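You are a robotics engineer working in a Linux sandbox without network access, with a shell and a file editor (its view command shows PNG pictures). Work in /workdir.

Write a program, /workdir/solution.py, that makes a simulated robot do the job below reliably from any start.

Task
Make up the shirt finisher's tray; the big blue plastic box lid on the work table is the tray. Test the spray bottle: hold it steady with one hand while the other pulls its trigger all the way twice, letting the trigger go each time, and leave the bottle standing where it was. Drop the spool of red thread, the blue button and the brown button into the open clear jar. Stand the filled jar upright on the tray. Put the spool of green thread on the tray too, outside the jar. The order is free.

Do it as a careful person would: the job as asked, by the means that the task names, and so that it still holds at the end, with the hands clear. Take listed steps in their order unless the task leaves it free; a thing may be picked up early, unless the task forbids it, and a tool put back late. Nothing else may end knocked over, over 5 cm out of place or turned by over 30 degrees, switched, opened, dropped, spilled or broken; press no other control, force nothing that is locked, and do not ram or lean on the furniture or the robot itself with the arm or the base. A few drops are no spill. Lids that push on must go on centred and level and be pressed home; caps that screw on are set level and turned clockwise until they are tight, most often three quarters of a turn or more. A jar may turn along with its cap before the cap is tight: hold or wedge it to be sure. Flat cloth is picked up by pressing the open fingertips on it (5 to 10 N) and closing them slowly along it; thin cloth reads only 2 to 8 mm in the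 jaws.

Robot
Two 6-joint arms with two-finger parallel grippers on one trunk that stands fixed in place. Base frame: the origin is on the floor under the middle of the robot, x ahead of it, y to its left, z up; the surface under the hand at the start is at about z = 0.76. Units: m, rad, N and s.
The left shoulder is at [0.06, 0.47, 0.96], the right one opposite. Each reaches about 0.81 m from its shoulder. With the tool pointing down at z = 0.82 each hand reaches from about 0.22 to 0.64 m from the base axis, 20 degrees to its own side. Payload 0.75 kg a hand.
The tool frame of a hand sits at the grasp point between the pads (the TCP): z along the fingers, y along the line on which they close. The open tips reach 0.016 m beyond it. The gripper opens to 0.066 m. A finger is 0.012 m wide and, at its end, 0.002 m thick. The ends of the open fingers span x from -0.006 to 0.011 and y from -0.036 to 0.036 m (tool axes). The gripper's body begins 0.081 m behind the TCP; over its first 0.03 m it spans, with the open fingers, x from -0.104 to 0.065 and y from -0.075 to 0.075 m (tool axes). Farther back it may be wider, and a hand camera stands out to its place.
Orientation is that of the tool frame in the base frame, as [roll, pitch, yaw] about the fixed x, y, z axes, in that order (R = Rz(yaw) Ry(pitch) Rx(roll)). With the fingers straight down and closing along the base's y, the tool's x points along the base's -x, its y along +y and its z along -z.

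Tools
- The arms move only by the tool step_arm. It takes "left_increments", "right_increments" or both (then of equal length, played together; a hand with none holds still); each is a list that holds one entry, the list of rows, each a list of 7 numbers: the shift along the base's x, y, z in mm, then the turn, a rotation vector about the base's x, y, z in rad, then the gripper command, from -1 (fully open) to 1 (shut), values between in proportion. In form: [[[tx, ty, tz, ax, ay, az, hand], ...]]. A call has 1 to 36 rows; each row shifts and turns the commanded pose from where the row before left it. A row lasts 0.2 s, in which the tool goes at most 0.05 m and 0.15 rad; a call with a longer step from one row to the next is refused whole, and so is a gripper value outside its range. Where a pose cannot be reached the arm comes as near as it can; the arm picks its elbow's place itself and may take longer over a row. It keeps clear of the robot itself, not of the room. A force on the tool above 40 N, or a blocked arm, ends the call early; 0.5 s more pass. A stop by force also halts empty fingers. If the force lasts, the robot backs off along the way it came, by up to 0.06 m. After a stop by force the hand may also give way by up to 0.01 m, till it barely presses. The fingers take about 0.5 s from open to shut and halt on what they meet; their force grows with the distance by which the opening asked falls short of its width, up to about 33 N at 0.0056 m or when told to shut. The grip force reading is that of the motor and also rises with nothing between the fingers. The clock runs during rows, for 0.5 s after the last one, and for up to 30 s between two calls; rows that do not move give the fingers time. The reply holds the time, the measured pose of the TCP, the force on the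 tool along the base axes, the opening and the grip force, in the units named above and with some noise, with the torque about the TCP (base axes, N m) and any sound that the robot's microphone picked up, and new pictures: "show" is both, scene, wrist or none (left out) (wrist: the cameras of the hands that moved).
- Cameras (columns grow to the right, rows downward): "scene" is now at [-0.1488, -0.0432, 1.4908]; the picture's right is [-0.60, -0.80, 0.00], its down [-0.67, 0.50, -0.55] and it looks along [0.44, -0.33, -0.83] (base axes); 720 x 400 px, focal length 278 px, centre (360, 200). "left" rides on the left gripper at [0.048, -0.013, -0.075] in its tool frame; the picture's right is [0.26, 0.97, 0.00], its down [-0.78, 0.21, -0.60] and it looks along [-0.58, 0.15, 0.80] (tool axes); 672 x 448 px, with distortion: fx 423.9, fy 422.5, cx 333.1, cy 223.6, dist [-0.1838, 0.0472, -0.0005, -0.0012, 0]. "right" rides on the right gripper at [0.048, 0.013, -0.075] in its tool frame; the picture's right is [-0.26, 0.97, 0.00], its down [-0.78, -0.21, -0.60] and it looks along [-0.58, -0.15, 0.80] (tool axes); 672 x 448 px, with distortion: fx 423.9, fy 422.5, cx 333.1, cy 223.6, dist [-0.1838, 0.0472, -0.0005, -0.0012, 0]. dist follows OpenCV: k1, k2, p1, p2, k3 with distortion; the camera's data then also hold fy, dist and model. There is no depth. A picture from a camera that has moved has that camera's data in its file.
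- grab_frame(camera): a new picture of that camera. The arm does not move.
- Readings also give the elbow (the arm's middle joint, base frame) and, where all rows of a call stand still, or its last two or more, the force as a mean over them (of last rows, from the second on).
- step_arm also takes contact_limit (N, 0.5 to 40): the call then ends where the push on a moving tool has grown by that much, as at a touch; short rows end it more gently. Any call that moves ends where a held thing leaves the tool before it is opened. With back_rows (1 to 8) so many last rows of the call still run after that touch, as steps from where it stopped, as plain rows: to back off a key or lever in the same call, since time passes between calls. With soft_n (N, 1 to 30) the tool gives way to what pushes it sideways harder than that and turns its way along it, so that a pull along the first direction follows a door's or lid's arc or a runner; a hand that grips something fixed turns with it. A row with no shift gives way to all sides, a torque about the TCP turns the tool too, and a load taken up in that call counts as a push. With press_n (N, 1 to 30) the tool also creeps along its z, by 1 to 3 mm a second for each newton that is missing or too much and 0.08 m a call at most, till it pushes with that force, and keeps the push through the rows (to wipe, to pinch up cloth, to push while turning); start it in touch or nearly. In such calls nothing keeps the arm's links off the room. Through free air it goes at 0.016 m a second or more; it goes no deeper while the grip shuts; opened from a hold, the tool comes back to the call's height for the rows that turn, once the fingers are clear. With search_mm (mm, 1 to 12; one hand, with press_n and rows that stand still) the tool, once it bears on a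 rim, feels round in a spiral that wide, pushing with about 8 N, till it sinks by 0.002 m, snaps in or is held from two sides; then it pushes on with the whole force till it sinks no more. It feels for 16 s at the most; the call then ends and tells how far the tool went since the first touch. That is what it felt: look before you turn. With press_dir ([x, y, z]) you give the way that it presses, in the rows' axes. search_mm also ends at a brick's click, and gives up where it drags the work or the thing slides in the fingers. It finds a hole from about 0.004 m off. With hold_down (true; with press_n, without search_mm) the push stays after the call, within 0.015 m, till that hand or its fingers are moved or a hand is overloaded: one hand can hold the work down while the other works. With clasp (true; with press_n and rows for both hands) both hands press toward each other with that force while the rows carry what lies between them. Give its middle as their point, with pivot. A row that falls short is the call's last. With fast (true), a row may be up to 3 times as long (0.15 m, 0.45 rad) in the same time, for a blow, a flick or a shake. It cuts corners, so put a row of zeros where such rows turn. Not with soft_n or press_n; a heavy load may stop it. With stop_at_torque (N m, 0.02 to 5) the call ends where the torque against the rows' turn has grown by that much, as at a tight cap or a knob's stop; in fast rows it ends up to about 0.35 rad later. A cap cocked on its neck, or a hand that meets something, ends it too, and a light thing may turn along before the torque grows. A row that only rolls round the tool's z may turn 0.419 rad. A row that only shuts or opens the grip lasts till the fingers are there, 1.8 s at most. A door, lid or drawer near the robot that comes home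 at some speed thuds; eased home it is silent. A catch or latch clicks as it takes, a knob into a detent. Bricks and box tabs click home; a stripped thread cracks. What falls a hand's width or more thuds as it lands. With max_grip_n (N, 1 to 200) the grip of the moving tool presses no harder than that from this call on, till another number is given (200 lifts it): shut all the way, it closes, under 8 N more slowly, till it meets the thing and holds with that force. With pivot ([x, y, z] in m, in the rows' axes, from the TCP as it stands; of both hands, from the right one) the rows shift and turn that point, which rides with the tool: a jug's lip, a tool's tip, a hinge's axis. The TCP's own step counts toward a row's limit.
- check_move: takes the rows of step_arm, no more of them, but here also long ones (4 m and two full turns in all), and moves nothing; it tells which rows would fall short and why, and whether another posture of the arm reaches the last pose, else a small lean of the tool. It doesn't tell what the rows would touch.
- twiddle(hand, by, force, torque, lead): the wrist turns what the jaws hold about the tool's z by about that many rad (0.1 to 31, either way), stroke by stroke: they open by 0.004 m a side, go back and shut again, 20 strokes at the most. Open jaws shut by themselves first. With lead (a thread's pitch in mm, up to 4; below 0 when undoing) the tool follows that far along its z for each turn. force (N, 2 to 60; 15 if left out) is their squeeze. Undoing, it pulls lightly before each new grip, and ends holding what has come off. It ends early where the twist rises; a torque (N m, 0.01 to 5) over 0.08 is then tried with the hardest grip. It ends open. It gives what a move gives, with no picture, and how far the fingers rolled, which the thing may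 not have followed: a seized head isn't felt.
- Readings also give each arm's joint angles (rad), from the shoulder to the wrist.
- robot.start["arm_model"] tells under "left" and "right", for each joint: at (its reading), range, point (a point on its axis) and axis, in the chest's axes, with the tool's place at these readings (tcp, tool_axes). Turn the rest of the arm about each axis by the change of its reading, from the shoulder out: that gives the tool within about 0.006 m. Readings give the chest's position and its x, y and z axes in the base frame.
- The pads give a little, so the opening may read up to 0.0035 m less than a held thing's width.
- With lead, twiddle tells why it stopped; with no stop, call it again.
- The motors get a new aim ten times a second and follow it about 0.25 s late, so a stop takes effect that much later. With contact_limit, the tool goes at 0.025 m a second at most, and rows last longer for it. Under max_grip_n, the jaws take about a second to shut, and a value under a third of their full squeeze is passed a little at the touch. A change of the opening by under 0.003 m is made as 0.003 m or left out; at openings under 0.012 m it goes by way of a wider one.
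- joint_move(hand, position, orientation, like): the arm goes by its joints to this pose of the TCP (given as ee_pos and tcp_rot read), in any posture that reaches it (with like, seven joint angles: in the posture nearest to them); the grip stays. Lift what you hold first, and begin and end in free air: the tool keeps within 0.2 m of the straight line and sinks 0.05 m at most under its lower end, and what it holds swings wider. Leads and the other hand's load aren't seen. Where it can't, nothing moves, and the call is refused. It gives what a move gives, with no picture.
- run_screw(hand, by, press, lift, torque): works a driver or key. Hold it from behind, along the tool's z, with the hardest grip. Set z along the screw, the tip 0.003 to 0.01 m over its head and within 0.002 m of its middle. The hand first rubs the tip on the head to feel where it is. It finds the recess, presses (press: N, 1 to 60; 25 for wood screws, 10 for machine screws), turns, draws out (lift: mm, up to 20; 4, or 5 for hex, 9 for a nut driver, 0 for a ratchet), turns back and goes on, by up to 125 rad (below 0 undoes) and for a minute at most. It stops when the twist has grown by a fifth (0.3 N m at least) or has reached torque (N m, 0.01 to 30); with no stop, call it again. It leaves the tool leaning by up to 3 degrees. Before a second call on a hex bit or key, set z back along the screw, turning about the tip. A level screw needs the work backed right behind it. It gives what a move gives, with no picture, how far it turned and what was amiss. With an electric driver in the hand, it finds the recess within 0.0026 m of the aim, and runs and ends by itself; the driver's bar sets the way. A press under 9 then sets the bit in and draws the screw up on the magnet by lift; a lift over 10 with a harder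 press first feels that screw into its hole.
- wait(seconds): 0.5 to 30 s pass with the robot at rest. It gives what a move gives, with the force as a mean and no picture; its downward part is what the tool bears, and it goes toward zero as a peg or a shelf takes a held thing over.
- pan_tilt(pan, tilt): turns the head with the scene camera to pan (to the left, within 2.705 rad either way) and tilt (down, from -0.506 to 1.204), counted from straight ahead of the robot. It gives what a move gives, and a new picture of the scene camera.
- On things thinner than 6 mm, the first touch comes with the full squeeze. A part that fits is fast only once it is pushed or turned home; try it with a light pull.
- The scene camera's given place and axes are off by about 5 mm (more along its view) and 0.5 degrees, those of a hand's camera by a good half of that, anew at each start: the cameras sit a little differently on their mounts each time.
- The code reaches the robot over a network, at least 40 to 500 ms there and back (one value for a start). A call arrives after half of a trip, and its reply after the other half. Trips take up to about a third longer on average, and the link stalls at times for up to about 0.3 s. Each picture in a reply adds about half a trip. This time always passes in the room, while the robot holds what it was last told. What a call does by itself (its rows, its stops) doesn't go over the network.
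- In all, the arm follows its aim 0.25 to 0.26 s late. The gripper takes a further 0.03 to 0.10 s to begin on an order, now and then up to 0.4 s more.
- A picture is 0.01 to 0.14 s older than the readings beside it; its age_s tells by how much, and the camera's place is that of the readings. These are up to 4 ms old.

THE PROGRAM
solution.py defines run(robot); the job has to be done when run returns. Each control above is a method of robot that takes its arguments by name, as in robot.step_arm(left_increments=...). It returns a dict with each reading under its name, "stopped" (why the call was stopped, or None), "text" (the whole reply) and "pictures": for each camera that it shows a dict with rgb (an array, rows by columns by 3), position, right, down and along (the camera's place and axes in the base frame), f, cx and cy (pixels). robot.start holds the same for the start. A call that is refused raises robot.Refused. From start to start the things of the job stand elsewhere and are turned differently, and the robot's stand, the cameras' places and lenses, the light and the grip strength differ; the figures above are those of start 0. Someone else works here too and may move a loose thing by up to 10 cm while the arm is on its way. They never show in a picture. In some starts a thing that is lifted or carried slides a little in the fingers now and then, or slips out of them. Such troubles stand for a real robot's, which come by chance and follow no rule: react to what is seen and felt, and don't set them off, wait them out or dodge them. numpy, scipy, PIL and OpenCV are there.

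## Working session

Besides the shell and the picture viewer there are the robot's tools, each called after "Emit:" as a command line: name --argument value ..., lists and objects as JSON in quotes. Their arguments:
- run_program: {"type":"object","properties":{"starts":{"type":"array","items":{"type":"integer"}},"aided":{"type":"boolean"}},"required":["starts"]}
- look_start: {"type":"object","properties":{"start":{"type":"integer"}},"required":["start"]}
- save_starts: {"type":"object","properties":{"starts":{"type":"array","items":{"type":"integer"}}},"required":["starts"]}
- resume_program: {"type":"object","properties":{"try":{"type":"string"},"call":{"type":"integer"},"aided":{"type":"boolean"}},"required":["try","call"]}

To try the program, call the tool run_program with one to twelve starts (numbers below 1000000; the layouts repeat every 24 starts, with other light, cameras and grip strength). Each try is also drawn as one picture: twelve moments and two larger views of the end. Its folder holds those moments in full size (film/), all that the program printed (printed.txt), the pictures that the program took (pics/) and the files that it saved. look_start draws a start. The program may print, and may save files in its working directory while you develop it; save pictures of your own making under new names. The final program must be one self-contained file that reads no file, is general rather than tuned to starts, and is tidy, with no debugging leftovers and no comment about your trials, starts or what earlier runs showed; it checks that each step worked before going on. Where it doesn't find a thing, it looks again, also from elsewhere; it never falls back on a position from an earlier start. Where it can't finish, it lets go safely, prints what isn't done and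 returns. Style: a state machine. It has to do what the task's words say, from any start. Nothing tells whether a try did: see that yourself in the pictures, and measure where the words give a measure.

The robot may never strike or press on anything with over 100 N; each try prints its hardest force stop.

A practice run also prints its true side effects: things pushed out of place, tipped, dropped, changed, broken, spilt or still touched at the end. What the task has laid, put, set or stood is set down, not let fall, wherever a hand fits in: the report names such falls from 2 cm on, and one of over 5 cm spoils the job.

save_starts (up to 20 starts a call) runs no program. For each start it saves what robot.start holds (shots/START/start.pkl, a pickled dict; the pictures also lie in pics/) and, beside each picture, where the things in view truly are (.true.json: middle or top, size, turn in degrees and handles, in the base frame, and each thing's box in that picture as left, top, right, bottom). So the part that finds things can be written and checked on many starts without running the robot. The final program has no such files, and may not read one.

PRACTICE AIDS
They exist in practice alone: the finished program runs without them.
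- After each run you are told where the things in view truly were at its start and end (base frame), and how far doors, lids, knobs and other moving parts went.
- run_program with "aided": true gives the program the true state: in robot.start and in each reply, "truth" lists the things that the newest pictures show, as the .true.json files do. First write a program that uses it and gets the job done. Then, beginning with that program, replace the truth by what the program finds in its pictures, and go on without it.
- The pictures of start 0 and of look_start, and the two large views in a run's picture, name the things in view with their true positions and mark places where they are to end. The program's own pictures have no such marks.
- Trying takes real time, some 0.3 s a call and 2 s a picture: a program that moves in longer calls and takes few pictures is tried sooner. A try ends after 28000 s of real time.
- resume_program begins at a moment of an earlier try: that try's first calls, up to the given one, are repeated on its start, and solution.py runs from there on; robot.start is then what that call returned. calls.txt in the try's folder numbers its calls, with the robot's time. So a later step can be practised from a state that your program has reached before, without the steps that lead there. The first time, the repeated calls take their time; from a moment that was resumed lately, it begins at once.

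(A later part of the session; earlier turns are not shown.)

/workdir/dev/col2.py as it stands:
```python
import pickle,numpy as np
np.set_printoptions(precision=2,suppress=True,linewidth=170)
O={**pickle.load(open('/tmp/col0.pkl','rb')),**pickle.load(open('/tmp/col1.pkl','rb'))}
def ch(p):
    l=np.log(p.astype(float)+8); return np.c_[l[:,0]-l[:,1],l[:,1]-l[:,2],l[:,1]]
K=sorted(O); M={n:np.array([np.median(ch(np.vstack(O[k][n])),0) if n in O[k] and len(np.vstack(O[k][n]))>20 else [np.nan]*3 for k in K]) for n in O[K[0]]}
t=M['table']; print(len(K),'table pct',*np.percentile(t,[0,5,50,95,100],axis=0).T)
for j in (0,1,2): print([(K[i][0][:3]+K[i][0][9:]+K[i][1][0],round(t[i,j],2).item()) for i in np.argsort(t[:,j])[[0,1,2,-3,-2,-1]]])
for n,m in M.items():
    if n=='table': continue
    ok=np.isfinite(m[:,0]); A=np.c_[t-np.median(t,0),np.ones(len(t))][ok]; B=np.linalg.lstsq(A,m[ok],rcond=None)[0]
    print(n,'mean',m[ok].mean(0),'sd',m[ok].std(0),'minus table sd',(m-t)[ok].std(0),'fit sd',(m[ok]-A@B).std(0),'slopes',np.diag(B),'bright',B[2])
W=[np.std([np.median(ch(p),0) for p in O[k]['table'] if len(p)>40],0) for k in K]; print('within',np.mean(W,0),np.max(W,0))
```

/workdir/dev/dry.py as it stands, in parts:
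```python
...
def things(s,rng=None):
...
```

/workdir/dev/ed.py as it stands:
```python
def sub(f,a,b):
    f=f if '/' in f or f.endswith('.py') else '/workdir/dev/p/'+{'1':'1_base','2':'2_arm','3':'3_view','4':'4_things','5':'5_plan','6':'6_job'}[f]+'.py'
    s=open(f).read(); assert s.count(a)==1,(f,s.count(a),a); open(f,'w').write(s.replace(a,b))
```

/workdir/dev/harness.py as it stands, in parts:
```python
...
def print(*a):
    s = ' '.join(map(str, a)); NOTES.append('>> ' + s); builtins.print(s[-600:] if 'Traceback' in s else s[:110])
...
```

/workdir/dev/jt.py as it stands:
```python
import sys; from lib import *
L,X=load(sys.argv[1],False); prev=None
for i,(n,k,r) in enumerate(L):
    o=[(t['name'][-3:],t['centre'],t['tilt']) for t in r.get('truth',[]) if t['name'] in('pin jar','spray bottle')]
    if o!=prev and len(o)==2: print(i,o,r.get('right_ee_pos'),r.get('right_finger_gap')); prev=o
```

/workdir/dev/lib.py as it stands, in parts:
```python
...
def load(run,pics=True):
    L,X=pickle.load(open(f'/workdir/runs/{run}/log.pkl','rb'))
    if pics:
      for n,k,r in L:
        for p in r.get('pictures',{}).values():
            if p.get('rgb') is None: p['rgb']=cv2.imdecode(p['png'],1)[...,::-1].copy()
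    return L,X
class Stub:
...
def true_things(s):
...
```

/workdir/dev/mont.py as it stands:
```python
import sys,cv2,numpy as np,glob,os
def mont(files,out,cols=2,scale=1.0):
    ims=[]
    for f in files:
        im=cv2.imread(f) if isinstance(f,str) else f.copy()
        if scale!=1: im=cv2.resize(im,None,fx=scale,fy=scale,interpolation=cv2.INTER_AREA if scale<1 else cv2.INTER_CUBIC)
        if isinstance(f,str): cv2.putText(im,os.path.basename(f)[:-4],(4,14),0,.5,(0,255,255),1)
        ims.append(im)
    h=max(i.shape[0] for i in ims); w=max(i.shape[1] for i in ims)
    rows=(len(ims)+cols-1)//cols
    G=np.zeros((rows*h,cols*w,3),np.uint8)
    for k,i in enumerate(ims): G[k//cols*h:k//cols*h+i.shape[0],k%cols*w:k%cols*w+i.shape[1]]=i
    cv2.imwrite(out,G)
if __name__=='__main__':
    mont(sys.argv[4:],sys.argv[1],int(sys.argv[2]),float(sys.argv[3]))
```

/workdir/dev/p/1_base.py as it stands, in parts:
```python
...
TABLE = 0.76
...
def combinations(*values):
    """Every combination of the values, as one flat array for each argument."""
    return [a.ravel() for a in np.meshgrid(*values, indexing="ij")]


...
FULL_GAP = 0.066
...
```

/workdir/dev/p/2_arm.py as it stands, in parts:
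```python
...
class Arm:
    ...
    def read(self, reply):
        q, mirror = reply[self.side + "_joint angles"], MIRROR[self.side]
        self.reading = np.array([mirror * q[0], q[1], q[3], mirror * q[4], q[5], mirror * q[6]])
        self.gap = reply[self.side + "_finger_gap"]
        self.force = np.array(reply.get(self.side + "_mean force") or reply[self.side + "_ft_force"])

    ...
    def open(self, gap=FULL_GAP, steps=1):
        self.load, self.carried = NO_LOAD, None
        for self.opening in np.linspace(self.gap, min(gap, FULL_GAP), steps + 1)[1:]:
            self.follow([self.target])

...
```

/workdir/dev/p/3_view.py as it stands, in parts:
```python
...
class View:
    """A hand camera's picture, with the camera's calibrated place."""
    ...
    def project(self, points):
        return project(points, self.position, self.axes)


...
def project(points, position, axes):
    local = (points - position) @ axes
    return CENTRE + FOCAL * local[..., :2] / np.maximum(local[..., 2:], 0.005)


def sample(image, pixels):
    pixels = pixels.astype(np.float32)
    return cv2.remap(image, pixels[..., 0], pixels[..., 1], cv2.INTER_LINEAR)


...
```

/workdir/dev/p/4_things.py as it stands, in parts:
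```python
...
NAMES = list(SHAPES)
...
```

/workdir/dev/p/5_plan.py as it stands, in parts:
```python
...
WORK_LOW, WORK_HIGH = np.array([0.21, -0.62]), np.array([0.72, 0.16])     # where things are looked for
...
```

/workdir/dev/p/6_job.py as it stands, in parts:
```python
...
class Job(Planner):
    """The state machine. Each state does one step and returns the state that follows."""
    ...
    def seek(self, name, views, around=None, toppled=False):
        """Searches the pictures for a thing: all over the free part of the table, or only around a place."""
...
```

```bash
cd /workdir; cat dev/p/5_plan.py; cat dev/ed.py dev/build.sh dev/final.sh
```

```text
# ---------------------------------------------------------------- planning moves

MARGIN = 0.025                          # kept between the arms and everything else on their way
YAWS, TILTS = np.radians(np.arange(-180, 180, 15)), np.radians(np.arange(-56, 57, 8))     # of the hand, to choose from
JOINT_WEIGHTS = np.array([1, 1, 0.8, 0.35, 0.4, 0.25])
PARKED = {side: np.array([-0.1 * mirror, -0.55, 1.85, 0, 1.55, 0]) for side, mirror in MIRROR.items()}
# The joint angles of postures for looking. With a straighter elbow, friction alone nears the force limit.
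LOOKING_LOW, LOOKING_HIGH = np.array([-1.6, -0.7, 0.85, -1.4, 0.45, -2.9]), np.array([1.6, 1.15, 2.85, 1.4, 2.05, 2.9])
WORK_LOW, WORK_HIGH = np.array([0.21, -0.62]), np.array([0.72, 0.16])     # where things are looked for
LAUNDRY_FROM_TRAY = 0.29                # this far left of the tray's middle the free part of the table ends


class Planner:
    """Moves the arms round what is known to stand on the table."""

    def __init__(self, robot):
        self.arms = [Arm(robot, "right"), Arm(robot, "left")]
        self.arms[0].partner, self.arms[1].partner = self.arms[::-1]
        self.things = {}
        self.random = np.random.default_rng(0)

    def obstacles(self):
        """Blocks by name. Until the things are known, the whole table counts as taken."""
        blocks = {"table": [block((0, 0), (0, TABLE), (2, 2))],
                  "robot": [block((-0.2, 0), (0, 0.835), (0.378, 0.7)), block((-0.25, 0), (0, 1.6), (0.3, 0.2))]
                  + [block(shoulder, (0, 1.02), corner=0.075) for shoulder in SHOULDER.values()]}
        if not all(name in self.things for name in ("bottle", "jar", "tray")):
            blocks["unknown"] = [block((1.2, 0), (0, 1.015), (1, 2))]
            return blocks
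        edge = max(thing.place[1] + thing.reach for thing in self.things.values()) + 0.05
        blocks["laundry"] = [block((1.2, edge + 1), (0, 0.83), (1, 1)), block((1.2, edge + 1.22), (0, 0.94), (1, 1))]
        carried = [arm.carried for arm in self.arms]
        blocks.update({name: thing.blocks() for name, thing in self.things.items() if thing not in carried})
        if "bottle" in blocks:
            blocks["trigger"] = [blocks["bottle"].pop()]
        return blocks

    def clearance(self, arm, q, gap=None, load=None, touching=(), partner=None):
        """Least distance of the arm from all obstacles; its fingers and load may meet those in touching."""
        if not np.size(q):
            return np.zeros(np.shape(q)[:-1])
        gap, load = arm.gap if gap is None else gap, arm.load if load is None else load
        blocks = self.obstacles()
        other = arm_spheres(arm.partner.side, *(partner or (arm.partner.q, arm.partner.gap)))
        centres, radii = arm_spheres(arm.side, np.reshape(q, (-1, 6)), gap, load)
        near = np.linalg.norm(np.clip(other[0], centres.min((0, 1)), centres.max((0, 1))) - other[0], axis=1) < 0.16
        blocks["partner"] = [block(c, (c[2], c[2]), skin=r) for c, r in zip(other[0][near], other[1][near])]
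        front = len(load) + 2 * len(FINGER)
        everything = sum(blocks.values(), [])
        untouched = sum((some for name, some in blocks.items() if name not in touching), [])
        least = [np.minimum((distances(part[:, :front], untouched) - radii[:front]).min(1),
                            (distances(part[:, front:], everything) - radii[front:]).min(1))
                 for part in np.array_split(centres, 1 + len(centres) // 300)]
        return np.concatenate(least).reshape(np.shape(q)[:-1])

    def find_route(self, arm, ends, tolls, joints, weights, samples, touching=()):
        """A route from the first of the ends to one of the others, by way of sampled states, and that goal's
        number. joints turns states into joint angles."""
        end_room = self.clearance(arm, joints(ends), touching=touching) - 0.002

        def roomy(states):
            q = joints(states)
            good = reachable(q)
            needed = np.minimum(MARGIN, (end_room + 0.04 * cdist(states * weights, ends * weights)).min(1))
            good[good] = self.clearance(arm, q[good], touching=touching) >= needed[good]
            return good

        def passable(a, b):
            states = between(a, b, 2 + np.linalg.norm((b - a) * weights) / 0.025)
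            return np.abs(np.diff(joints(states), axis=0)).max() < 0.3 and roomy(states).all()

        for states in itertools.chain([ends[:0]], samples):
            nodes = np.vstack([ends, states[roomy(states)][:450]])
            route = shortest_route(nodes, tolls, weights, passable)
            if route:
                return nodes[route], route[-1] - 1
        raise NoRoute(f"no free route for the {arm.side} arm")

    def travel(self, arm, goal):
        """Takes the arm through free air to these joint angles."""
        def samples():
            for count, spread in ((200, 0.3), (900, 0.5), (900, 0.9)):
                along = arm.q + self.random.uniform(-0.3, 1.3, (count, 1)).clip(0, 1) * (goal - arm.q)
                scatter = self.random.normal(size=(count, 6)) - [0, 1, 0, 0, 0, 0]
                scatter *= self.random.uniform(0, spread, (count, 1))
                states = np.clip(along + scatter, JOINT_LOW, JOINT_HIGH)
                yield states[np.abs(states[:, 4]) > STRAIGHT_WRIST]

        arm.relax()
        route, _ = self.find_route(arm, np.array([arm.q, goal]), [0.0], lambda q: q, JOINT_WEIGHTS, samples())
        for q in route[1:]:
            arm.swing(q)

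    def carry(self, arm, tcps, axes, tolls, climb=0.0):
        """Takes what the arm holds, as low as possible, to above one of these poses, and returns its number.
        The hand ends higher by climb. Only a spool may lean to and fro on the way."""
        def joints(states):
            return arm.solve(states[:, :3], pointing(states[:, 3], states[:, 4]))

        def samples():
            for rise, lean in ((0, 0), (0, 0.7), (0.04, 0.7), (0.1, 0.7), (0.16, 0.7), (0.24, 0.7)):
                spread = [0.13, 0.13, 0, 0.9, lean * (arm.carried.kind == "spool")]
                some = ends[self.random.integers(1, len(ends), 2500)]
                along = ends[0] + self.random.uniform(-0.2, 1.2, (2500, 1)).clip(0, 1) * (some - ends[0])
                scatter = self.random.normal(size=(2500, 5)) * self.random.uniform(0, 1, (2500, 1)) * spread
                up = np.array([0, 0, rise, 0, 0])
                yield np.vstack([ends + share * up for share in (0.3, 0.6, 1) if rise] + [along + scatter + up])

        arm.relax()
        position, now = forward(arm.side, arm.target)
        start = np.r_[position, yaw_of(now), tilt_of(now)]
        goals = np.c_[tcps[:, :2], np.full(len(tcps), position[2] + climb), yaw_of(axes), tilt_of(axes)]
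        usable = np.flatnonzero(reachable(joints(goals)))
        if not len(usable):
            raise NoRoute("there is no place to take it to")
        ends = np.vstack([start, goals[usable]])
        swings = np.linspace(arm.target, joints(ends[1:]), 12)      # which way round the joints can turn the tool
        ends[1:, 3] = np.unwrap(yaw_of(forward(arm.side, swings)[1]), axis=0)[-1]
        route, goal = self.find_route(arm, ends, tolls[usable], joints, np.array([2, 2, 4, 0.2, 0.4]), samples(),
                                      ("table",) if climb or arm.carried.kind == "bottle" else ("table", "tray"))
        for a, b in zip(route, route[1:]):
            count = 2 + max(np.linalg.norm(b[:3] - a[:3]) / 0.014, np.linalg.norm(b[3:] - a[3:]) / 0.06)
            arm.follow(joints(a + eased(count)[:, None] * (b - a)))
        return usable[goal]

    def park(self, arm):
        if np.abs(arm.q - PARKED[arm.side]).max() > 0.1:
            self.travel(arm, PARKED[arm.side])

    @staticmethod
    def effort(arm, q):
        """How far the arm is from these postures."""
        return np.linalg.norm((q - arm.q) * JOINT_WEIGHTS, axis=-1)

    def rate(self, arm, tcp, axes, offsets, bend, gap, touching, partner=None):
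        """For tool poses that each come with a chain of offsets: the joint angles, and how well they serve."""
        q = inverse(arm.side, np.array([tcp + offset for offset in offsets]), axes, bend)
        good = reachable(q).all(0) & (np.abs(np.diff(q, axis=0)).max((0, 2)) < 0.7)
        merit = np.full(len(good), -np.inf)
        if good.any():
            some = q[:, good]
            partner = partner or (PARKED[arm.partner.side], FULL_GAP)
            room = self.clearance(arm, some, gap, NO_LOAD, touching, partner).min(0)
            strain = (3 * np.maximum(0.6 - np.abs(some[..., 4]), 0) + 3 * np.maximum(0.9 - some[..., 2], 0)
                      + 2 * np.maximum(np.abs(some[..., [3, 5]]) - 2.4, 0).sum(-1) + 0.1 * np.abs(some[..., 3])).max(0)
            merit[good] = np.where(room > 0.004, 14 * np.sqrt(np.clip(room, 0, 0.022)) - strain, -np.inf)
        return np.nan_to_num(q), merit

    def vantages(self, arm, spot, distance, slant, partner=None, count=3000):
        """Free postures from which the camera sees the spot above the fingers."""
        lean, side, yaw = self.random.uniform([slant[0], -np.pi, -np.pi], [slant[1], np.pi, np.pi], (count, 3)).T
        sight = arm.mount[1] @ rays(CENTRE - [0, 125])
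        upright = Rotation.align_vectors([-UP], [sight])[0].as_matrix()
        axes = spin(2, side) @ spin(1, lean) @ spin(2, yaw) @ upright
        cameras = spot - self.random.uniform(*distance, (count, 1)) * (axes @ sight)
        q = inverse(arm.side, cameras - axes @ arm.mount[0], axes, 1)
        q = q[((q > LOOKING_LOW) & (q < LOOKING_HIGH)).all(1)]
        return q[self.clearance(arm, q, partner=partner) > MARGIN + 0.005]

    def survey(self, arm, spots, earlier=()):
        """One picture of each spot, in postures that differ as much as possible."""
        self.park(arm.partner)
        chosen = []
        taken = [view.reading for view in earlier if view.arm is arm] or [arm.q]
        weights = np.array([2, 2, 2, 1, 1.5, 0.5])
        for spot in spots:
            q = self.vantages(arm, np.r_[spot, TABLE + 0.04], (0.32, 0.46), (0.3, 0.7))
            if len(q):
                chosen.append(q[cdist(q * weights, np.array(taken + chosen) * weights).min(1).argmax()])
        views = []
        while chosen:
            self.travel(arm, chosen.pop(self.effort(arm, np.array(chosen)).argmin()))
            views.append(arm.photograph())
        return views

    def others(self, name):
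        """The things that stand on the table or on the tray, but for the one of this name."""
        carried = [arm.carried for arm in self.arms]
        return [thing for thing in self.things.values() if thing.name not in (name, "tray") and thing not in carried]

    def screened(self, thing, cameras, margin):
        """Whether other things come within margin of the line from this one to cameras at these places."""
        middle = thing.place + thing.height / 2 * UP
        screens = [block((0, 0), (0, 0))]
        screens += sum((other.blocks() for other in self.others(thing.name) if other.kind != "button"), [])
        return distances(middle + np.linspace(0, 1, 24)[:, None] * (cameras[:, None] - middle), screens).min(1) < margin

    def look(self, things, earlier, distance=(0.3, 0.45), slant=(0.2, 0.7)):
        """A picture that shows as many of the things as possible, from elsewhere than the earlier ones."""
        marks = np.array([[thing.place, thing.place + thing.height * UP] for thing in things])
        middle = marks.mean((0, 1))
        best = -np.inf, None, None
        for arm in self.arms:
            partner = PARKED[arm.partner.side], FULL_GAP
            q = np.vstack([self.vantages(arm, spot, distance, slant, partner, 700)
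                           for spot in (middle, marks[0].mean(0))])
            if not len(q):
                continue
            tcp, axes = forward(arm.side, q)
            cameras = tcp + axes @ arm.mount[0]
            pixels = project(marks.reshape(1, -1, 3), cameras[:, None], axes @ arm.mount[1])
            window = cv2.erode(hand_window(arm.frame, arm.mount, arm.gap, NO_LOAD), np.ones((45, 45)), borderValue=0)
            shown = sample(window, pixels).reshape(len(q), -1, 2).min(2)
            merit = sum(shown[:, k] * np.where(self.screened(thing, cameras, 0.01), 0.4, 1)
                        for k, thing in enumerate(things))
            merit -= 0.35 * (self.effort(arm, q) + self.effort(arm.partner, partner[0]))
            if earlier:
                merit += 5 * np.minimum(cdist(cameras, [view.position for view in earlier]).min(1), 0.15)
            if merit.max() > best[0]:
                best = merit.max(), arm, q[merit.argmax()]
        _, arm, q = best
        if arm is None:
            raise Failure("no place to look from")
        self.park(arm.partner)
        self.travel(arm, q)
        return arm.photograph()


    def look_from_aside(self, thing, view):
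        """A picture from a little beside the given one, where the hand hides less of the thing. The hand comes back."""
        arm = view.arm
        position, axes = forward(arm.side, arm.target)
        asides = position + 0.005 * UP + 0.04 * heading(YAWS)
        postures, cameras = arm.solve(asides, axes), view.position + asides - arm.pose[0]
        shown = sample(view.free, project(outline(thing, view)[0], cameras[:, None], view.axes)).mean(1)
        shown *= reachable(postures) & (self.clearance(arm, np.nan_to_num(postures)) > 0.01)
        if shown.any():
            arm.slide(asides[shown.argmax()])
            view = arm.photograph()
            arm.slide(position)
        return view
def sub(f,a,b):
    f=f if '/' in f or f.endswith('.py') else '/workdir/dev/p/'+{'1':'1_base','2':'2_arm','3':'3_view','4':'4_things','5':'5_plan','6':'6_job'}[f]+'.py'
    s=open(f).read(); assert s.count(a)==1,(f,s.count(a),a); open(f,'w').write(s.replace(a,b))
cd /workdir/dev; cat p/*.py trace.py harness.py $@ > ../solution.py; python3 -c "compile(open('../solution.py').read(),'s','exec')"
cd /workdir/dev; cat p/*.py | grep -v '^ *trace(' > ../solution.py; python3 -c "compile(open('../solution.py').read(),'s','exec')"
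```

```bash
cd /workdir/dev; python3 col2.py; sed -n 1,60p p/1_base.py
```

```text
138 table pct [-0.02  0.03  0.08  0.14  0.21] [0.03 0.07 0.13 0.18 0.24] [4.98 5.08 5.25 5.43 5.48]
[('01937l', -0.02), ('02275r', 0.02), ('01722r', 0.02), ('01615l', 0.21), ('01715l', 0.21), ('02581r', 0.21)]
[('02275r', 0.03), ('01721r', 0.04), ('02275l', 0.05), ('01613l', 0.2), ('01615l', 0.24), ('01715l', 0.24)]
[('01715l', 4.98), ('0144r', 5.0), ('01615l', 5.02), ('01722r', 5.46), ('02590r', 5.46), ('01937r', 5.48)]
work mean [0.06 0.09 5.11] sd [0.04 0.04 0.11] minus table sd [0.01 0.02 0.06] fit sd [0.01 0.02 0.06] slopes [1.07 0.94 0.89] bright [-0.01 -0.01  0.89]
tray blue mean [-0.18 -0.38  4.57] sd [0.04 0.04 0.11] minus table sd [0.01 0.01 0.04] fit sd [0.01 0.01 0.04] slopes [1.03 1.06 1.05] bright [0.03 0.03 1.05]
bott navy mean [ 0.01 -0.36  4.09] sd [0.04 0.07 0.14] minus table sd [0.01 0.06 0.1 ] fit sd [0.01 0.06 0.1 ] slopes [1.09 0.96 1.02] bright [0.04 0.05 1.02]
red  red mean [0.57 0.13 4.17] sd [0.08 0.05 0.16] minus table sd [0.07 0.01 0.1 ] fit sd [0.07 0.01 0.1 ] slopes [0.93 1.18 1.27] bright [-0.13  0.    1.27]
gree green mean [-0.25  0.48  4.39] sd [0.06 0.05 0.11] minus table sd [0.04 0.03 0.05] fit sd [0.04 0.03 0.05] slopes [1.42 1.14 0.97] bright [0.12 0.   0.97]
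gree wood mean [0.24 0.37 4.91] sd [0.04 0.04 0.1 ] minus table sd [0.01 0.01 0.05] fit sd [0.01 0.01 0.05] slopes [0.99 1.1  0.86] bright [ 0.01 -0.04  0.86]
blue blue mean [-0.24 -0.41  4.55] sd [0.06 0.05 0.13] minus table sd [0.05 0.04 0.07] fit sd [0.05 0.04 0.07] slopes [1.23 0.96 1.09] bright [0.08 0.07 1.09]
brow brown mean [0.3  0.28 4.49] sd [0.05 0.05 0.13] minus table sd [0.03 0.03 0.06] fit sd [0.02 0.03 0.06] slopes [1.08 1.17 1.2 ] bright [ 0.01 -0.05  1.2 ]
within [0.   0.   0.07] [0.04 0.03 0.18]
"""Makes up the shirt finisher's tray and tests the spray bottle.

The hands first photograph the table. These pictures calibrate both arms and show where the
things are. A state machine then does one part of the job after the other, looking again before
every grasp and checking every result. Units are m, rad and N, in the base frame.
"""
import collections
import contextlib
import copy
import itertools

import cv2
import numpy as np
from scipy.optimize import differential_evolution, least_squares
from scipy.sparse.csgraph import dijkstra
from scipy.spatial.distance import cdist
from scipy.spatial.transform import Rotation

TABLE = 0.76
UP = np.array([0.0, 0.0, 1.0])
LEVEL = np.eye(3)[:2]


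class Failure(Exception):
    """A step did not work."""


class NoRoute(Failure):
    """A move could not be planned; nothing has moved."""


# ---------------------------------------------------------------- geometry

def unit(v):
    v = np.asarray(v, float)
    return v / np.maximum(np.linalg.norm(v, axis=-1, keepdims=True), 1e-12)


def heading(angle):
    """Level unit vectors at these angles from the x axis."""
    return np.stack([np.cos(angle), np.sin(angle), np.zeros_like(angle)], -1)


def spin(axis, angle):
    """Rotation matrices about the x (0), y (1) or z (2) axis."""
    angle = np.asarray(angle, float)
    i, j = (axis + 1) % 3, (axis + 2) % 3
    m = np.zeros(angle.shape + (3, 3))
    m[..., axis, axis] = 1
    m[..., i, i] = m[..., j, j] = np.cos(angle)
    m[..., j, i] = np.sin(angle)
    m[..., i, j] = -np.sin(angle)
    return m


def rotation_vector(matrix):
    return Rotation.from_matrix(matrix).as_rotvec()


def pointing(yaw, tilt):
```

```bash
cd /workdir/dev; cat > col3.py <<'E'
import pickle,numpy as np
np.set_printoptions(precision=3,suppress=True,linewidth=170)
O={**pickle.load(open('/tmp/col0.pkl','rb')),**pickle.load(open('/tmp/col1.pkl','rb'))}
def ch(l): return np.stack([l[...,0]-l[...,1],l[...,1]-l[...,2],l[...,1]],-1)
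lg=lambda p:np.log(p.astype(float)+8)
K=sorted(O); t=np.array([np.median(ch(lg(np.vstack(O[k]['table']))),0) for k in K])
for name,sl in(('first3',slice(0,3)),('all',slice(None))):
    for q in (0,30,50):
        E=[];R=[]
        for k in K:
            p=np.vstack(O[k]['work'][sl]); p=p[p[:,0]>=np.percentile(p[:,0],q)]; m=np.median(lg(p),0); E.append(ch(m)); R.append(m)
        d=np.array(E)-t; print(name,q,'mean',d.mean(0),'sd',d.std(0),'max',np.abs(d-d.mean(0)).max(0),'rgb',np.exp(np.median(R,0))-8)
E
python3 col3.py
```

```text
first3 0 mean [ 0.006 -0.096 -0.145] sd [0.014 0.058 0.079] max [0.051 0.151 0.209] rgb [171. 156. 153.]
first3 30 mean [-0.001 -0.012  0.005] sd [0.007 0.015 0.043] max [0.031 0.09  0.178] rgb [201.    185.499 164.499]
first3 50 mean [-0.008 -0.009  0.06 ] sd [0.011 0.015 0.037] max [0.058 0.08  0.142] rgb [212.499 194.25  173.   ]
all 0 mean [ 0.005 -0.089 -0.138] sd [0.01  0.038 0.06 ] max [0.038 0.089 0.136] rgb [172.    158.    153.499]
all 30 mean [-0.002 -0.011  0.003] sd [0.006 0.01  0.035] max [0.027 0.036 0.085] rgb [199. 186. 164.]
all 50 mean [-0.007 -0.007  0.057] sd [0.006 0.007 0.029] max [0.027 0.029 0.084] rgb [210. 195. 171.]
```

```bash
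cd /workdir/dev; cp -r p p_025; cat > e_wb.py <<'E'
from ed import sub
sub('2',"""        self.opening = FULL_GAP             # as commanded
""","""        self.cast = np.zeros(3)             # of the camera's colours, as logarithms
        self.opening = FULL_GAP             # as commanded
""")
sub('5',"""WORK_LOW, WORK_HIGH = np.array([0.21, -0.62]), np.array([0.72, 0.16])     # where things are looked for
""","")
sub('3',"""FINGER_APEX = np""","""WORK_LOW, WORK_HIGH = np.array([0.21, -0.62]), np.array([0.72, 0.16])     # where things are looked for
TABLE_COLOUR = np.array([210, 195, 171])
FINGER_APEX = np""")
sub('3',"""def finger_apexes(views):""",'''def tones(rgb):
    return np.log(rgb.astype(np.float32) + 8)


def balance_colours(views):
    """Takes each camera's colour cast from the bare table, which is the brighter half of the work area."""
    grid = np.column_stack(combinations(*np.linspace(WORK_LOW, WORK_HIGH, 40).T, TABLE))[None]
    samples = collections.defaultdict(list)
    for view in views:
        pixels = view.project(grid)
        samples[view.arm] += list(sample(view.rgb, pixels)[sample(view.free, pixels) > 0])
        view.maps.clear()
    for arm, some in samples.items():
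        if len(some) > 100:
            bright = np.array(sorted(some, key=lambda rgb: rgb[0])[len(some) // 2:])
            arm.cast = np.median(tones(bright), axis=0) - tones(TABLE_COLOUR)


def finger_apexes(views):''')
sub('4',"""np.moveaxis(np.log(cv2.GaussianBlur(view.rgb, (0, 0), 0.8).astype(np.float32) + 8), 2, 0)""","""np.moveaxis(tones(cv2.GaussianBlur(view.rgb, (0, 0), 0.8)) - view.arm.cast, 2, 0)""")
sub('6',"""        x, y = next(iter(""","""        balance_colours(views)
        x, y = next(iter(""")
sub('6',"""        while sum(self.seek(name""","""        balance_colours(views)
        while sum(self.seek(name""")
E
python3 e_wb.py; ls *.py | tr '\n' ' '; cat trace.py | head -40
```

```text
ba.py ba2.py ba3.py cal_eval.py col1.py col2.py col3.py dry.py dry_top.py e1.py e2.py e3.py e_wb.py ed.py f1.py f2.py fake.py fit1.py fuzz.py geo.py harness.py jt.py lastb.py lib.py mem.py mk_pull.py mk_resume.py mont.py only_spray.py pulls.py pv.py q1.py q2.py q3.py q4.py q5.py rect.py resume.py rl.py sc_show.py scores.py sh35.py summ.py t1.py t10.py t11.py t12.py t13.py t14.py t15.py t16.py t17.py t18.py t19.py t2.py t20.py t21.py t22.py t23.py t24.py t25.py t26.py t27.py t28.py t29.py t3.py t30.py t31.py t32.py t33.py t34.py t35.py t36.py t37.py t4.py t40.py t41.py t42.py t43.py t44.py t45.py t46.py t47.py t48.py t5.py t6.py t7.py t8.py t9.py trace.py unused.py variants.py x1.py x_prep.py xlib.py def trace(what, job, *a):
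    r = job.arms[0].robot; n = len(getattr(r, 'log', [])) - 1; mm = lambda v: (np.asarray(v) * 1000).round(1)
    out = None
    if what == "confirm":
        name, view, share, f = a; out = 'confirm %s %s sh%.2f e%.2f c%.2f %s' % (name, view.arm.side[0], share, f.edge, f.colour, mm(f.place - job.things[name].place)[:2])
    elif what == 'seek':
        name, f = a; out = 'seek %s ' % name + ('%s %.0f %s e%.2f c%.2f s%.1f' % (mm(f.place), np.degrees(f.yaw), 'lying' * f.lying, f.edge, f.colour, f.shown) if f else 'None')
    elif what == 'hold':
        h, m = a; out = 'hold %s %.2f' % (h and '%s %s %.0f %.0f %s' % (h.thing.name, h.arm.side, np.degrees(h.yaw), np.degrees(h.tilt), h.standoff.round(2)), m)
    elif what in ('at', 'shut'):
        arm, tcp = a; out = '%s err %s F %s gap %s' % (what, mm(arm.pose[0] - tcp), arm.force, arm.gap)
    elif what == 'in hand':
        d, f = a; out = 'inhand %s %s e%.2f c%.2f s%.2f' % (f.name, mm(f.place - d.place), f.edge, f.colour, f.shown)
    elif what == 'pinch':
        arm, (tcp, ax) = a; h = arm.partner; T = {t['name']: t for t in r.log[-1][2].get('truth', [])} if hasattr(r, 'log') else {}
        b = T.get('spray bottle', {})
        out = 'pinch open %s gap %s err %s rot %s F %s G %s | ang %s b %s %s %s' % (mm(arm.opening), mm(arm.gap), mm((arm.pose[0] - tcp) @ arm.pose[1]), np.degrees(rotation_vector(ax.T @ arm.pose[1])).round(), (arm.force @ arm.pose[1]).round(), r.log[-1][2][arm.side + '_grasp_force'] if T else '', T.get('spray trigger', {}).get('now'), b.get('centre'), b.get('yaw'), b.get('tilt'))
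    elif what == 'pulled':
        out = 'pulled %.1f yaw %.0f nod %.1f' % tuple(np.degrees([a[0].pull, a[0].yaw, a[0].nod]))
    elif what == 'explored':
        out = 'explored ' + ' | '.join('%s %s' % (np.degrees(arm.errors[:6]).round(1), mm(arm.errors[6:9])) for arm in job.arms)
    note(n, out)
    if hasattr(r, 'extra') and what in ('confirm', 'explored', 'hold', 'seek'): r.extra.append((what, n, {k: (t.place, t.yaw, t.lying) for k, t in job.things.items()}, [arm.errors for arm in job.arms]))
def note(n, out):
    print(n, out)
```

```bash
cd /workdir/dev; cat > col4.py <<'E'
from lib import *
for run in sys.argv[1:]:
    L,X=load(run,False)
    E=[x for x in X if x[0]=='explored']; _,n,T,err=E[0]
    for _,k,r in L[:n+1]:
        for p in r.get('pictures',{}).values(): p['rgb']=cv2.imdecode(p['png'],1)[...,::-1].copy()
    P=Job(Stub(L)); V=[]
    for a,e in zip(P.arms,err): a.errors=e
    for i,(nm,k,r) in enumerate(L[:n+1]):
        if 'left_ee_pos' in r:
            for a in P.arms: a.read(r)
        if nm=='grab_frame': V.append(View(r['pictures'][k['camera']],P.arms[k['camera']=='left'],True))
    TT=true_things(int(run[9:])); note=lambda *a:None
    for bal in (0,1):
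        if bal: balance_colours(V)
        P.things={}; s=''
        for name in NAMES:
            P.seek(name,V); t=P.things.get(name)
            if not t: s+=' %s NONE'%name[:4]; continue
            tr=[TT[name].place] if name in TT else TT['button' if 'button' in name else 'thread spool']
            s+=' %s %.0f c%.2f'%(name[:4],1000*min(np.linalg.norm((p-t.place)[:2]) for p in tr),t.colour)
        print(run,bal,s,*([a.cast.round(2) for a in P.arms] if bal else []),flush=True)
E
(python3 col4.py 025_start81 017_start15 019_start37 024_start85 > /tmp/a.txt 2>&1 &  python3 col4.py 022_start75 017_start22 025_start90 025_start103 > /tmp/b.txt 2>&1; wait); cat /tmp/a.txt /tmp/b.txt
```

```text
-1 seek tray None
-1 seek bottle [414.5 -60.6 760. ] 208  e1.46 c0.44 s9.6
-1 seek jar [ 283.3 -120.5  760. ] 0  e1.43 c0.00 s12.4
-1 seek red spool [ 304.7 -229.5  760. ] 0  e1.72 c0.43 s13.5
-1 seek green spool [423.9  33.2 760. ] 0  e1.61 c0.80 s9.2
-1 seek blue button [ 373. -128.  760.] 0  e2.40 c0.32 s11.6
-1 seek brown button [ 450.  -358.8  760. ] 0  e2.29 c0.92 s10.7
025_start81 0  tray NONE bott 5 c0.44 jar 5 c0.00 red  6 c0.43 gree 5 c0.80 blue 5 c0.32 brow 6 c0.92
-1 seek tray [ 605.7 -139.4  760. ] 0  e1.96 c0.35 s7.4
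-1 seek bottle [414.5 -60.6 760. ] 208  e1.46 c0.48 s9.6
-1 seek jar [ 283.3 -120.5  760. ] 0  e1.43 c0.00 s12.4
-1 seek red spool [ 304.7 -229.8  760. ] 0  e1.71 c0.36 s13.5
-1 seek green spool [423.9  33.2 760. ] 0  e1.61 c0.76 s9.2
-1 seek blue button [ 373.2 -128.   760. ] 0  e2.40 c0.60 s11.6
-1 seek brown button [ 449.9 -358.6  760. ] 0  e2.29 c0.67 s10.8
025_start81 1  tray 6 c0.35 bott 5 c0.48 jar 5 c0.00 red  6 c0.36 gree 5 c0.76 blue 5 c0.60 brow 6 c0.67 [ 0.   -0.14 -0.2 ] [-0.07 -0.1  -0.11]
-1 seek tray [ 600.  -139.4  760. ] 0  e1.96 c0.20 s7.2
-1 seek bottle [409.5 -60.8 760. ] 208  e1.46 c0.45 s9.3
-1 seek jar [ 399.7 -191.2  760. ] 0  e1.32 c0.00 s12.4
-1 seek red spool [ 311.  -235.3  760. ] 0  e1.75 c0.19 s11.3
-1 seek green spool [320.1  -5.8 760. ] 0  e1.68 c0.84 s12.4
-1 seek blue button [ 289.5 -117.9  760. ] 0  e2.48 c0.46 s11.0
-1 seek brown button [ 243.9 -215.5  760. ] 0  e2.53 c0.89 s10.6
017_start15 0  tray 1 c0.20 bott 1 c0.45 jar 1 c0.00 red  1 c0.19 gree 1 c0.84 blue 1 c0.46 brow 2 c0.89
-1 seek tray [ 600.3 -139.6  760. ] 0  e1.95 c0.43 s7.2
-1 seek bottle [409.6 -60.7 760. ] 209  e1.46 c0.56 s9.3
-1 seek jar [ 399.7 -191.2  760. ] 0  e1.32 c0.00 s12.4
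-1 seek red spool [ 311.  -235.7  760. ] 0  e1.74 c0.31 s11.2
-1 seek green spool [320.1  -5.8 760. ] 0  e1.68 c0.84 s12.4
-1 seek blue button [ 289.5 -117.9  760. ] 0  e2.48 c0.66 s11.0
-1 seek brown button [ 243.9 -215.5  760. ] 0  e2.53 c0.83 s10.6
017_start15 1  tray 0 c0.43 bott 1 c0.56 jar 1 c0.00 red  2 c0.31 gree 1 c0.84 blue 1 c0.66 brow 2 c0.83 [ 0.   -0.03 -0.08] [-0.07 -0.21 -0.3 ]
-1 seek tray [ 598.  -138.7  760. ] -0  e2.07 c0.60 s8.2
-1 seek bottle [407.4 -59.4 760. ] 208  e1.50 c0.57 s7.7
-1 seek jar [ 396.6 -214.2  760. ] 0  e1.47 c0.00 s10.5
-1 seek red spool [243.3 -70.  760. ] 0  e1.87 c0.29 s11.9
-1 seek green spool [255.2   6.2 760. ] 0  e1.90 c0.57 s11.6
-1 seek blue button [ 302.  -210.1  760. ] 0  e2.48 c0.66 s10.2
-1 seek brown button [ 362.  -337.8  760. ] 0  e2.51 c0.37 s5.0
019_start37 0  tray 2 c0.60 bott 3 c0.57 jar 3 c0.00 red  3 c0.29 gree 3 c0.57 blue 2 c0.66 brow 2 c0.37
-1 seek tray [ 598.  -138.7  760. ] -0  e2.07 c0.46 s8.2
-1 seek bottle [407.4 -59.4 760. ] 209  e1.50 c0.52 s7.7
-1 seek jar [ 396.6 -214.3  760. ] 0  e1.47 c0.00 s10.5
-1 seek red spool [243.2 -70.2 760. ] 0  e1.87 c0.33 s12.0
-1 seek green spool [255.1   6.2 760. ] 0  e1.90 c0.79 s11.6
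-1 seek blue button [ 302.  -210.1  760. ] 0  e2.48 c0.59 s10.2
-1 seek brown button [ 362.1 -337.8  760. ] 0  e2.50 c0.62 s5.0
019_start37 1  tray 2 c0.46 bott 3 c0.52 jar 3 c0.00 red  3 c0.33 gree 3 c0.79 blue 2 c0.59 brow 2 c0.62 [0.18 0.2  0.24] [-0.03  0.07  0.14]
-1 seek tray [ 597.3 -138.7  760. ] 0  e1.72 c0.36 s5.3
-1 seek bottle [406.9 -59.6 760. ] 208  e1.47 c0.53 s8.3
-1 seek jar [ 396.  -214.6  760. ] 0  e1.40 c0.00 s10.4
-1 seek red spool [242.1 -71.8 760. ] 0  e1.80 c0.37 s11.8
-1 seek green spool [254.2   4.9 760. ] 0  e1.82 c0.67 s10.6
-1 seek blue button [ 301.3 -211.3  760. ] 0  e2.41 c0.54 s13.3
-1 seek brown button [ 361.8 -338.9  760. ] 0  e2.49 c0.50 s9.7
024_start85 0  tray 3 c0.36 bott 3 c0.53 jar 3 c0.00 red  4 c0.37 gree 4 c0.67 blue 3 c0.54 brow 2 c0.50
-1 seek tray [ 597.1 -138.6  760. ] 0  e1.73 c0.31 s5.3
-1 seek bottle [407.  -59.6 760. ] 208  e1.47 c0.49 s8.3
-1 seek jar [ 396.  -214.6  760. ] 0  e1.40 c0.00 s10.4
-1 seek red spool [242.1 -72.  760. ] 0  e1.80 c0.40 s11.8
-1 seek green spool [254.2   4.9 760. ] 0  e1.82 c0.75 s10.6
-1 seek blue button [ 301.3 -211.3  760. ] 0  e2.41 c0.50 s13.3
-1 seek brown button [ 361.8 -338.9  760. ] 0  e2.49 c0.57 s9.7
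024_start85 1  tray 3 c0.31 bott 3 c0.49 jar 3 c0.00 red  4 c0.40 gree 4 c0.75 blue 3 c0.50 brow 2 c0.57 [0.08 0.08 0.08] [-0.01  0.03  0.08]
-1 seek tray [ 602.3 -141.1  760. ] -0  e2.00 c0.72 s7.0
-1 seek bottle [410.4 -60.4 760. ] 208  e1.57 c0.66 s9.5
-1 seek jar [ 398.9 -273.2  760. ] 0  e1.70 c0.00 s9.0
-1 seek red spool [ 322.6 -216.2  760. ] 0  e1.88 c0.38 s14.5
-1 seek green spool [298.8 -24.9 760. ] 0  e1.98 c0.49 s13.2
-1 seek blue button [ 294.5 -134.9  760. ] 0  e2.55 c0.88 s12.0
-1 seek brown button [ 429.5 -354.9  760. ] 0  e2.58 c0.41 s5.0
022_start75 0  tray 2 c0.72 bott 1 c0.66 jar 0 c0.00 red  1 c0.38 gree 2 c0.49 blue 1 c0.88 brow 1 c0.41
-1 seek tray [ 602.4 -141.1  760. ] -0  e2.00 c0.56 s7.0
-1 seek bottle [410.4 -60.4 760. ] 208  e1.57 c0.53 s9.5
-1 seek jar [ 398.9 -273.2  760. ] 0  e1.70 c0.00 s9.0
-1 seek red spool [ 322.6 -216.2  760. ] 0  e1.88 c0.44 s14.5
-1 seek green spool [298.8 -24.9 760. ] 0  e1.98 c0.84 s13.2
-1 seek blue button [ 294.5 -134.9  760. ] 0  e2.55 c0.77 s12.0
-1 seek brown button [ 429.6 -354.9  760. ] 0  e2.58 c0.66 s5.0
022_start75 1  tray 3 c0.56 bott 1 c0.53 jar 0 c0.00 red  1 c0.44 gree 2 c0.84 blue 1 c0.77 brow 1 c0.66 [0.03 0.08 0.18] [-0.05 -0.01  0.07]
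-1 seek tray [ 599.5 -186.8  760. ] 0  e1.67 c0.38 s7.4
-1 seek bottle [ 410.6 -107.6  760. ] 209  e1.13 c0.34 s7.1
-1 seek jar [ 358.8 -253.1  760. ] 0  e1.52 c0.00 s10.9
-1 seek red spool [ 287.1 -130.7  760. ] 0  e1.76 c0.32 s15.5
-1 seek green spool [258.5 -68.4 760. ] 0  e1.89 c0.75 s12.4
-1 seek blue button [ 274.9 -304.5  760. ] 0  e2.46 c0.64 s12.3
-1 seek brown button [ 411.3 -356.   760. ] 0  e2.54 c0.40 s8.7
017_start22 0  tray 3 c0.38 bott 2 c0.34 jar 1 c0.00 red  1 c0.32 gree 2 c0.75 blue 1 c0.64 brow 2 c0.40
-1 seek tray [ 599.5 -187.   760. ] 0  e1.68 c0.25 s7.4
-1 seek bottle [ 410.6 -107.6  760. ] 209  e1.13 c0.31 s7.1
-1 seek jar [ 358.8 -253.1  760. ] 0  e1.52 c0.00 s10.9
-1 seek red spool [ 287.1 -130.7  760. ] 0  e1.76 c0.34 s15.5
-1 seek green spool [258.4 -68.4 760. ] 0  e1.89 c0.81 s12.4
-1 seek blue button [ 274.9 -304.5  760. ] 0  e2.46 c0.52 s12.3
-1 seek brown button [ 411.3 -356.   760. ] 0  e2.54 c0.67 s8.7
017_start22 1  tray 3 c0.25 bott 2 c0.31 jar 1 c0.00 red  1 c0.34 gree 2 c0.81 blue 1 c0.52 brow 2 c0.67 [0.12 0.18 0.2 ] [0.04 0.07 0.1 ]
-1 seek tray [ 603.9 -136.6  760. ] 0  e2.06 c0.24 s7.5
-1 seek bottle [414.3 -57.  760. ] 209  e1.32 c0.51 s9.6
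-1 seek jar [ 380.2 -162.6  760. ] 0  e1.50 c0.00 s12.1
-1 seek red spool [ 245.  -104.4  760. ] 0  e1.82 c0.39 s11.8
-1 seek green spool [400.9  13.2 760. ] 0  e1.73 c0.81 s11.0
-1 seek blue button [ 311.  -179.6  760. ] 0  e2.56 c0.52 s12.4
-1 seek brown button [ 341.7 -322.9  760. ] 0  e2.69 c0.84 s9.1
025_start90 0  tray 5 c0.24 bott 5 c0.51 jar 4 c0.00 red  3 c0.39 gree 5 c0.81 blue 4 c0.52 brow 5 c0.84
-1 seek tray [ 604.1 -136.6  760. ] 0  e2.05 c0.31 s7.4
-1 seek bottle [414.3 -57.  760. ] 209  e1.32 c0.55 s9.6
-1 seek jar [ 380.2 -162.6  760. ] 0  e1.50 c0.00 s12.1
-1 seek red spool [ 245.  -104.3  760. ] 0  e1.82 c0.42 s11.8
-1 seek green spool [400.9  13.2 760. ] 0  e1.73 c0.78 s11.0
-1 seek blue button [ 311.  -179.5  760. ] 0  e2.56 c0.58 s12.4
-1 seek brown button [ 341.7 -322.8  760. ] 0  e2.69 c0.86 s9.1
025_start90 1  tray 5 c0.31 bott 5 c0.55 jar 4 c0.00 red  3 c0.42 gree 5 c0.78 blue 4 c0.58 brow 5 c0.86 [0.18 0.18 0.14] [0.08 0.06 0.04]
-1 seek tray [ 599.4 -140.2  760. ] -0  e2.06 c0.69 s6.7
-1 seek bottle [408.1 -59.8 760. ] 208  e1.58 c0.63 s9.4
-1 seek jar [ 387.1 -176.3  760. ] 0  e1.53 c0.00 s10.4
-1 seek red spool [ 311.5 -146.1  760. ] 0  e1.83 c0.39 s12.4
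-1 seek green spool [254.3 -21.7 760. ] 0  e1.89 c0.67 s12.3
-1 seek blue button [ 278.6 -100.1  760. ] 0  e2.59 c0.83 s13.3
-1 seek brown button [ 252.4 -264.2  760. ] 0  e2.61 c0.67 s10.7
025_start103 0  tray 1 c0.69 bott 2 c0.63 jar 2 c0.00 red  2 c0.39 gree 2 c0.67 blue 1 c0.83 brow 2 c0.67
-1 seek tray [ 599.4 -140.3  760. ] -0  e2.05 c0.58 s6.7
-1 seek bottle [408.1 -59.7 760. ] 208  e1.58 c0.56 s9.4
-1 seek jar [ 387.1 -176.3  760. ] 0  e1.53 c0.00 s10.4
-1 seek red spool [ 311.5 -146.1  760. ] 0  e1.84 c0.39 s12.4
-1 seek green spool [254.3 -21.7 760. ] 0  e1.89 c0.82 s12.3
-1 seek blue button [ 278.6 -100.1  760. ] 0  e2.59 c0.77 s13.3
-1 seek brown button [ 252.4 -264.2  760. ] 0  e2.61 c0.80 s10.7
025_start103 1  tray 1 c0.58 bott 2 c0.56 jar 2 c0.00 red  2 c0.39 gree 2 c0.82 blue 1 c0.77 brow 2 c0.80 [0.05 0.07 0.11] [-0.08 -0.02  0.04]
```

```bash
cd /workdir; sh dev/build.sh; cat dev/dry2.sh dev/dsum.sh; sh dev/dry2.sh - >/dev/null 2>&1; sh dev/dsum.sh; python3 dev/jt.py 025_start94 | tail -15; python3 dev/jt.py 025_start96 | tail -15
```

```text
export OMP_NUM_THREADS=1; cd /workdir/dev; (timeout 550 python3 dry.py $1 $(seq 0 11) > /tmp/a.txt 2>&1 & timeout 550 python3 dry.py $1 $(seq 12 23) > /tmp/b.txt 2>&1; wait); cat /tmp/a.txt /tmp/b.txt > /tmp/dry.txt
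echo done $(grep -c "job is done" /tmp/dry.txt) noarc $(grep -o NOARC /tmp/dry.txt | wc -l) $(grep -o "low [0-9.]* high [0-9.]*" /tmp/dry.txt | awk '{a+=$2;b+=$4} END {print "low",a/NR,"high",b/NR}')
done 24 noarc 0 low 20.75 high 4.24167
283 [('tle', [0.409, -0.11, 0.86], 0), ('jar', [0.54, -0.16, 0.845], 0)] [0.419, -0.1272, 0.9619] 0.0604
284 [('tle', [0.41, -0.111, 0.86], 1), ('jar', [0.54, -0.16, 0.845], 0)] [0.4224, -0.1263, 0.9631] 0.0548
285 [('tle', [0.41, -0.11, 0.86], 1), ('jar', [0.54, -0.16, 0.845], 0)] [0.4235, -0.1264, 0.9635] 0.0529
286 [('tle', [0.41, -0.111, 0.86], 1), ('jar', [0.54, -0.16, 0.845], 0)] [0.4238, -0.1266, 0.9636] 0.05
290 [('tle', [0.413, -0.109, 0.86], 0), ('jar', [0.54, -0.16, 0.845], 0)] [0.424, -0.1273, 0.9647] 0.0568
292 [('tle', [0.413, -0.108, 0.86], 0), ('jar', [0.54, -0.16, 0.845], 0)] [0.4196, -0.1282, 0.9655] 0.066
296 [('tle', [0.412, -0.109, 0.86], 1), ('jar', [0.54, -0.16, 0.845], 0)] [0.4272, -0.2168, 0.9689] 0.066
307 [('tle', [0.411, -0.11, 0.861], 1), ('jar', [0.54, -0.16, 0.845], 0)] [0.4202, -0.1264, 0.9635] 0.0592
308 [('tle', [0.412, -0.109, 0.86], 1), ('jar', [0.54, -0.16, 0.845], 0)] [0.4228, -0.1257, 0.9634] 0.057
309 [('tle', [0.412, -0.11, 0.86], 1), ('jar', [0.54, -0.16, 0.845], 0)] [0.424, -0.1257, 0.9639] 0.053
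310 [('tle', [0.411, -0.11, 0.861], 1), ('jar', [0.54, -0.16, 0.845], 0)] [0.4249, -0.1262, 0.9644] 0.0499
314 [('tle', [0.413, -0.109, 0.86], 1), ('jar', [0.54, -0.16, 0.845], 0)] [0.424, -0.1267, 0.9636] 0.0569
325 [('tle', [0.413, -0.109, 0.86], 0), ('jar', [0.54, -0.16, 0.845], 0)] [0.2958, -0.4893, 1.1364] 0.066
326 [('tle', [0.413, -0.109, 0.86], 1), ('jar', [0.54, -0.16, 0.845], 0)] [0.2958, -0.4893, 1.1364] 0.066
327 [('tle', [0.414, -0.109, 0.86], 0), ('jar', [0.54, -0.16, 0.845], 0)] [0.2958, -0.4893, 1.1364] 0.066
300 [('tle', [0.412, -0.109, 0.86], 1), ('jar', [0.536, -0.221, 0.845], 0)] [0.3789, -0.1181, 0.9561] 0.066
301 [('tle', [0.41, -0.11, 0.86], 0), ('jar', [0.536, -0.221, 0.845], 0)] [0.3787, -0.1182, 0.9573] 0.066
304 [('tle', [0.41, -0.111, 0.86], 1), ('jar', [0.536, -0.221, 0.845], 0)] [0.3906, -0.2069, 0.9626] 0.066
310 [('tle', [0.41, -0.11, 0.86], 0), ('jar', [0.536, -0.221, 0.845], 0)] [0.3787, -0.1181, 0.9632] 0.066
312 [('tle', [0.41, -0.11, 0.86], 1), ('jar', [0.536, -0.221, 0.845], 0)] [0.3762, -0.1176, 0.9576] 0.066
314 [('tle', [0.41, -0.11, 0.86], 0), ('jar', [0.536, -0.221, 0.845], 0)] [0.3786, -0.1171, 0.9578] 0.0631
315 [('tle', [0.41, -0.111, 0.86], 1), ('jar', [0.536, -0.221, 0.845], 0)] [0.3798, -0.1174, 0.9581] 0.0578
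316 [('tle', [0.41, -0.11, 0.86], 1), ('jar', [0.536, -0.221, 0.845], 0)] [0.3823, -0.1166, 0.9583] 0.0538
317 [('tle', [0.41, -0.111, 0.86], 1), ('jar', [0.536, -0.221, 0.845], 0)] [0.3836, -0.1165, 0.9585] 0.0504
321 [('tle', [0.412, -0.109, 0.86], 0), ('jar', [0.536, -0.221, 0.845], 0)] [0.3828, -0.1162, 0.9581] 0.0576
322 [('tle', [0.412, -0.11, 0.86], 1), ('jar', [0.536, -0.221, 0.845], 0)] [0.3796, -0.1178, 0.9578] 0.0625
323 [('tle', [0.411, -0.11, 0.86], 1), ('jar', [0.536, -0.221, 0.845], 0)] [0.3779, -0.1182, 0.9575] 0.066
327 [('tle', [0.411, -0.11, 0.861], 1), ('jar', [0.536, -0.221, 0.845], 0)] [0.3775, -0.1177, 0.9598] 0.066
334 [('tle', [0.411, -0.109, 0.86], 1), ('jar', [0.536, -0.221, 0.845], 0)] [0.3061, -0.4948, 1.1366] 0.066
336 [('tle', [0.412, -0.109, 0.86], 0), ('jar', [0.536, -0.221, 0.845], 0)] [0.3061, -0.4948, 1.1366] 0.066
```

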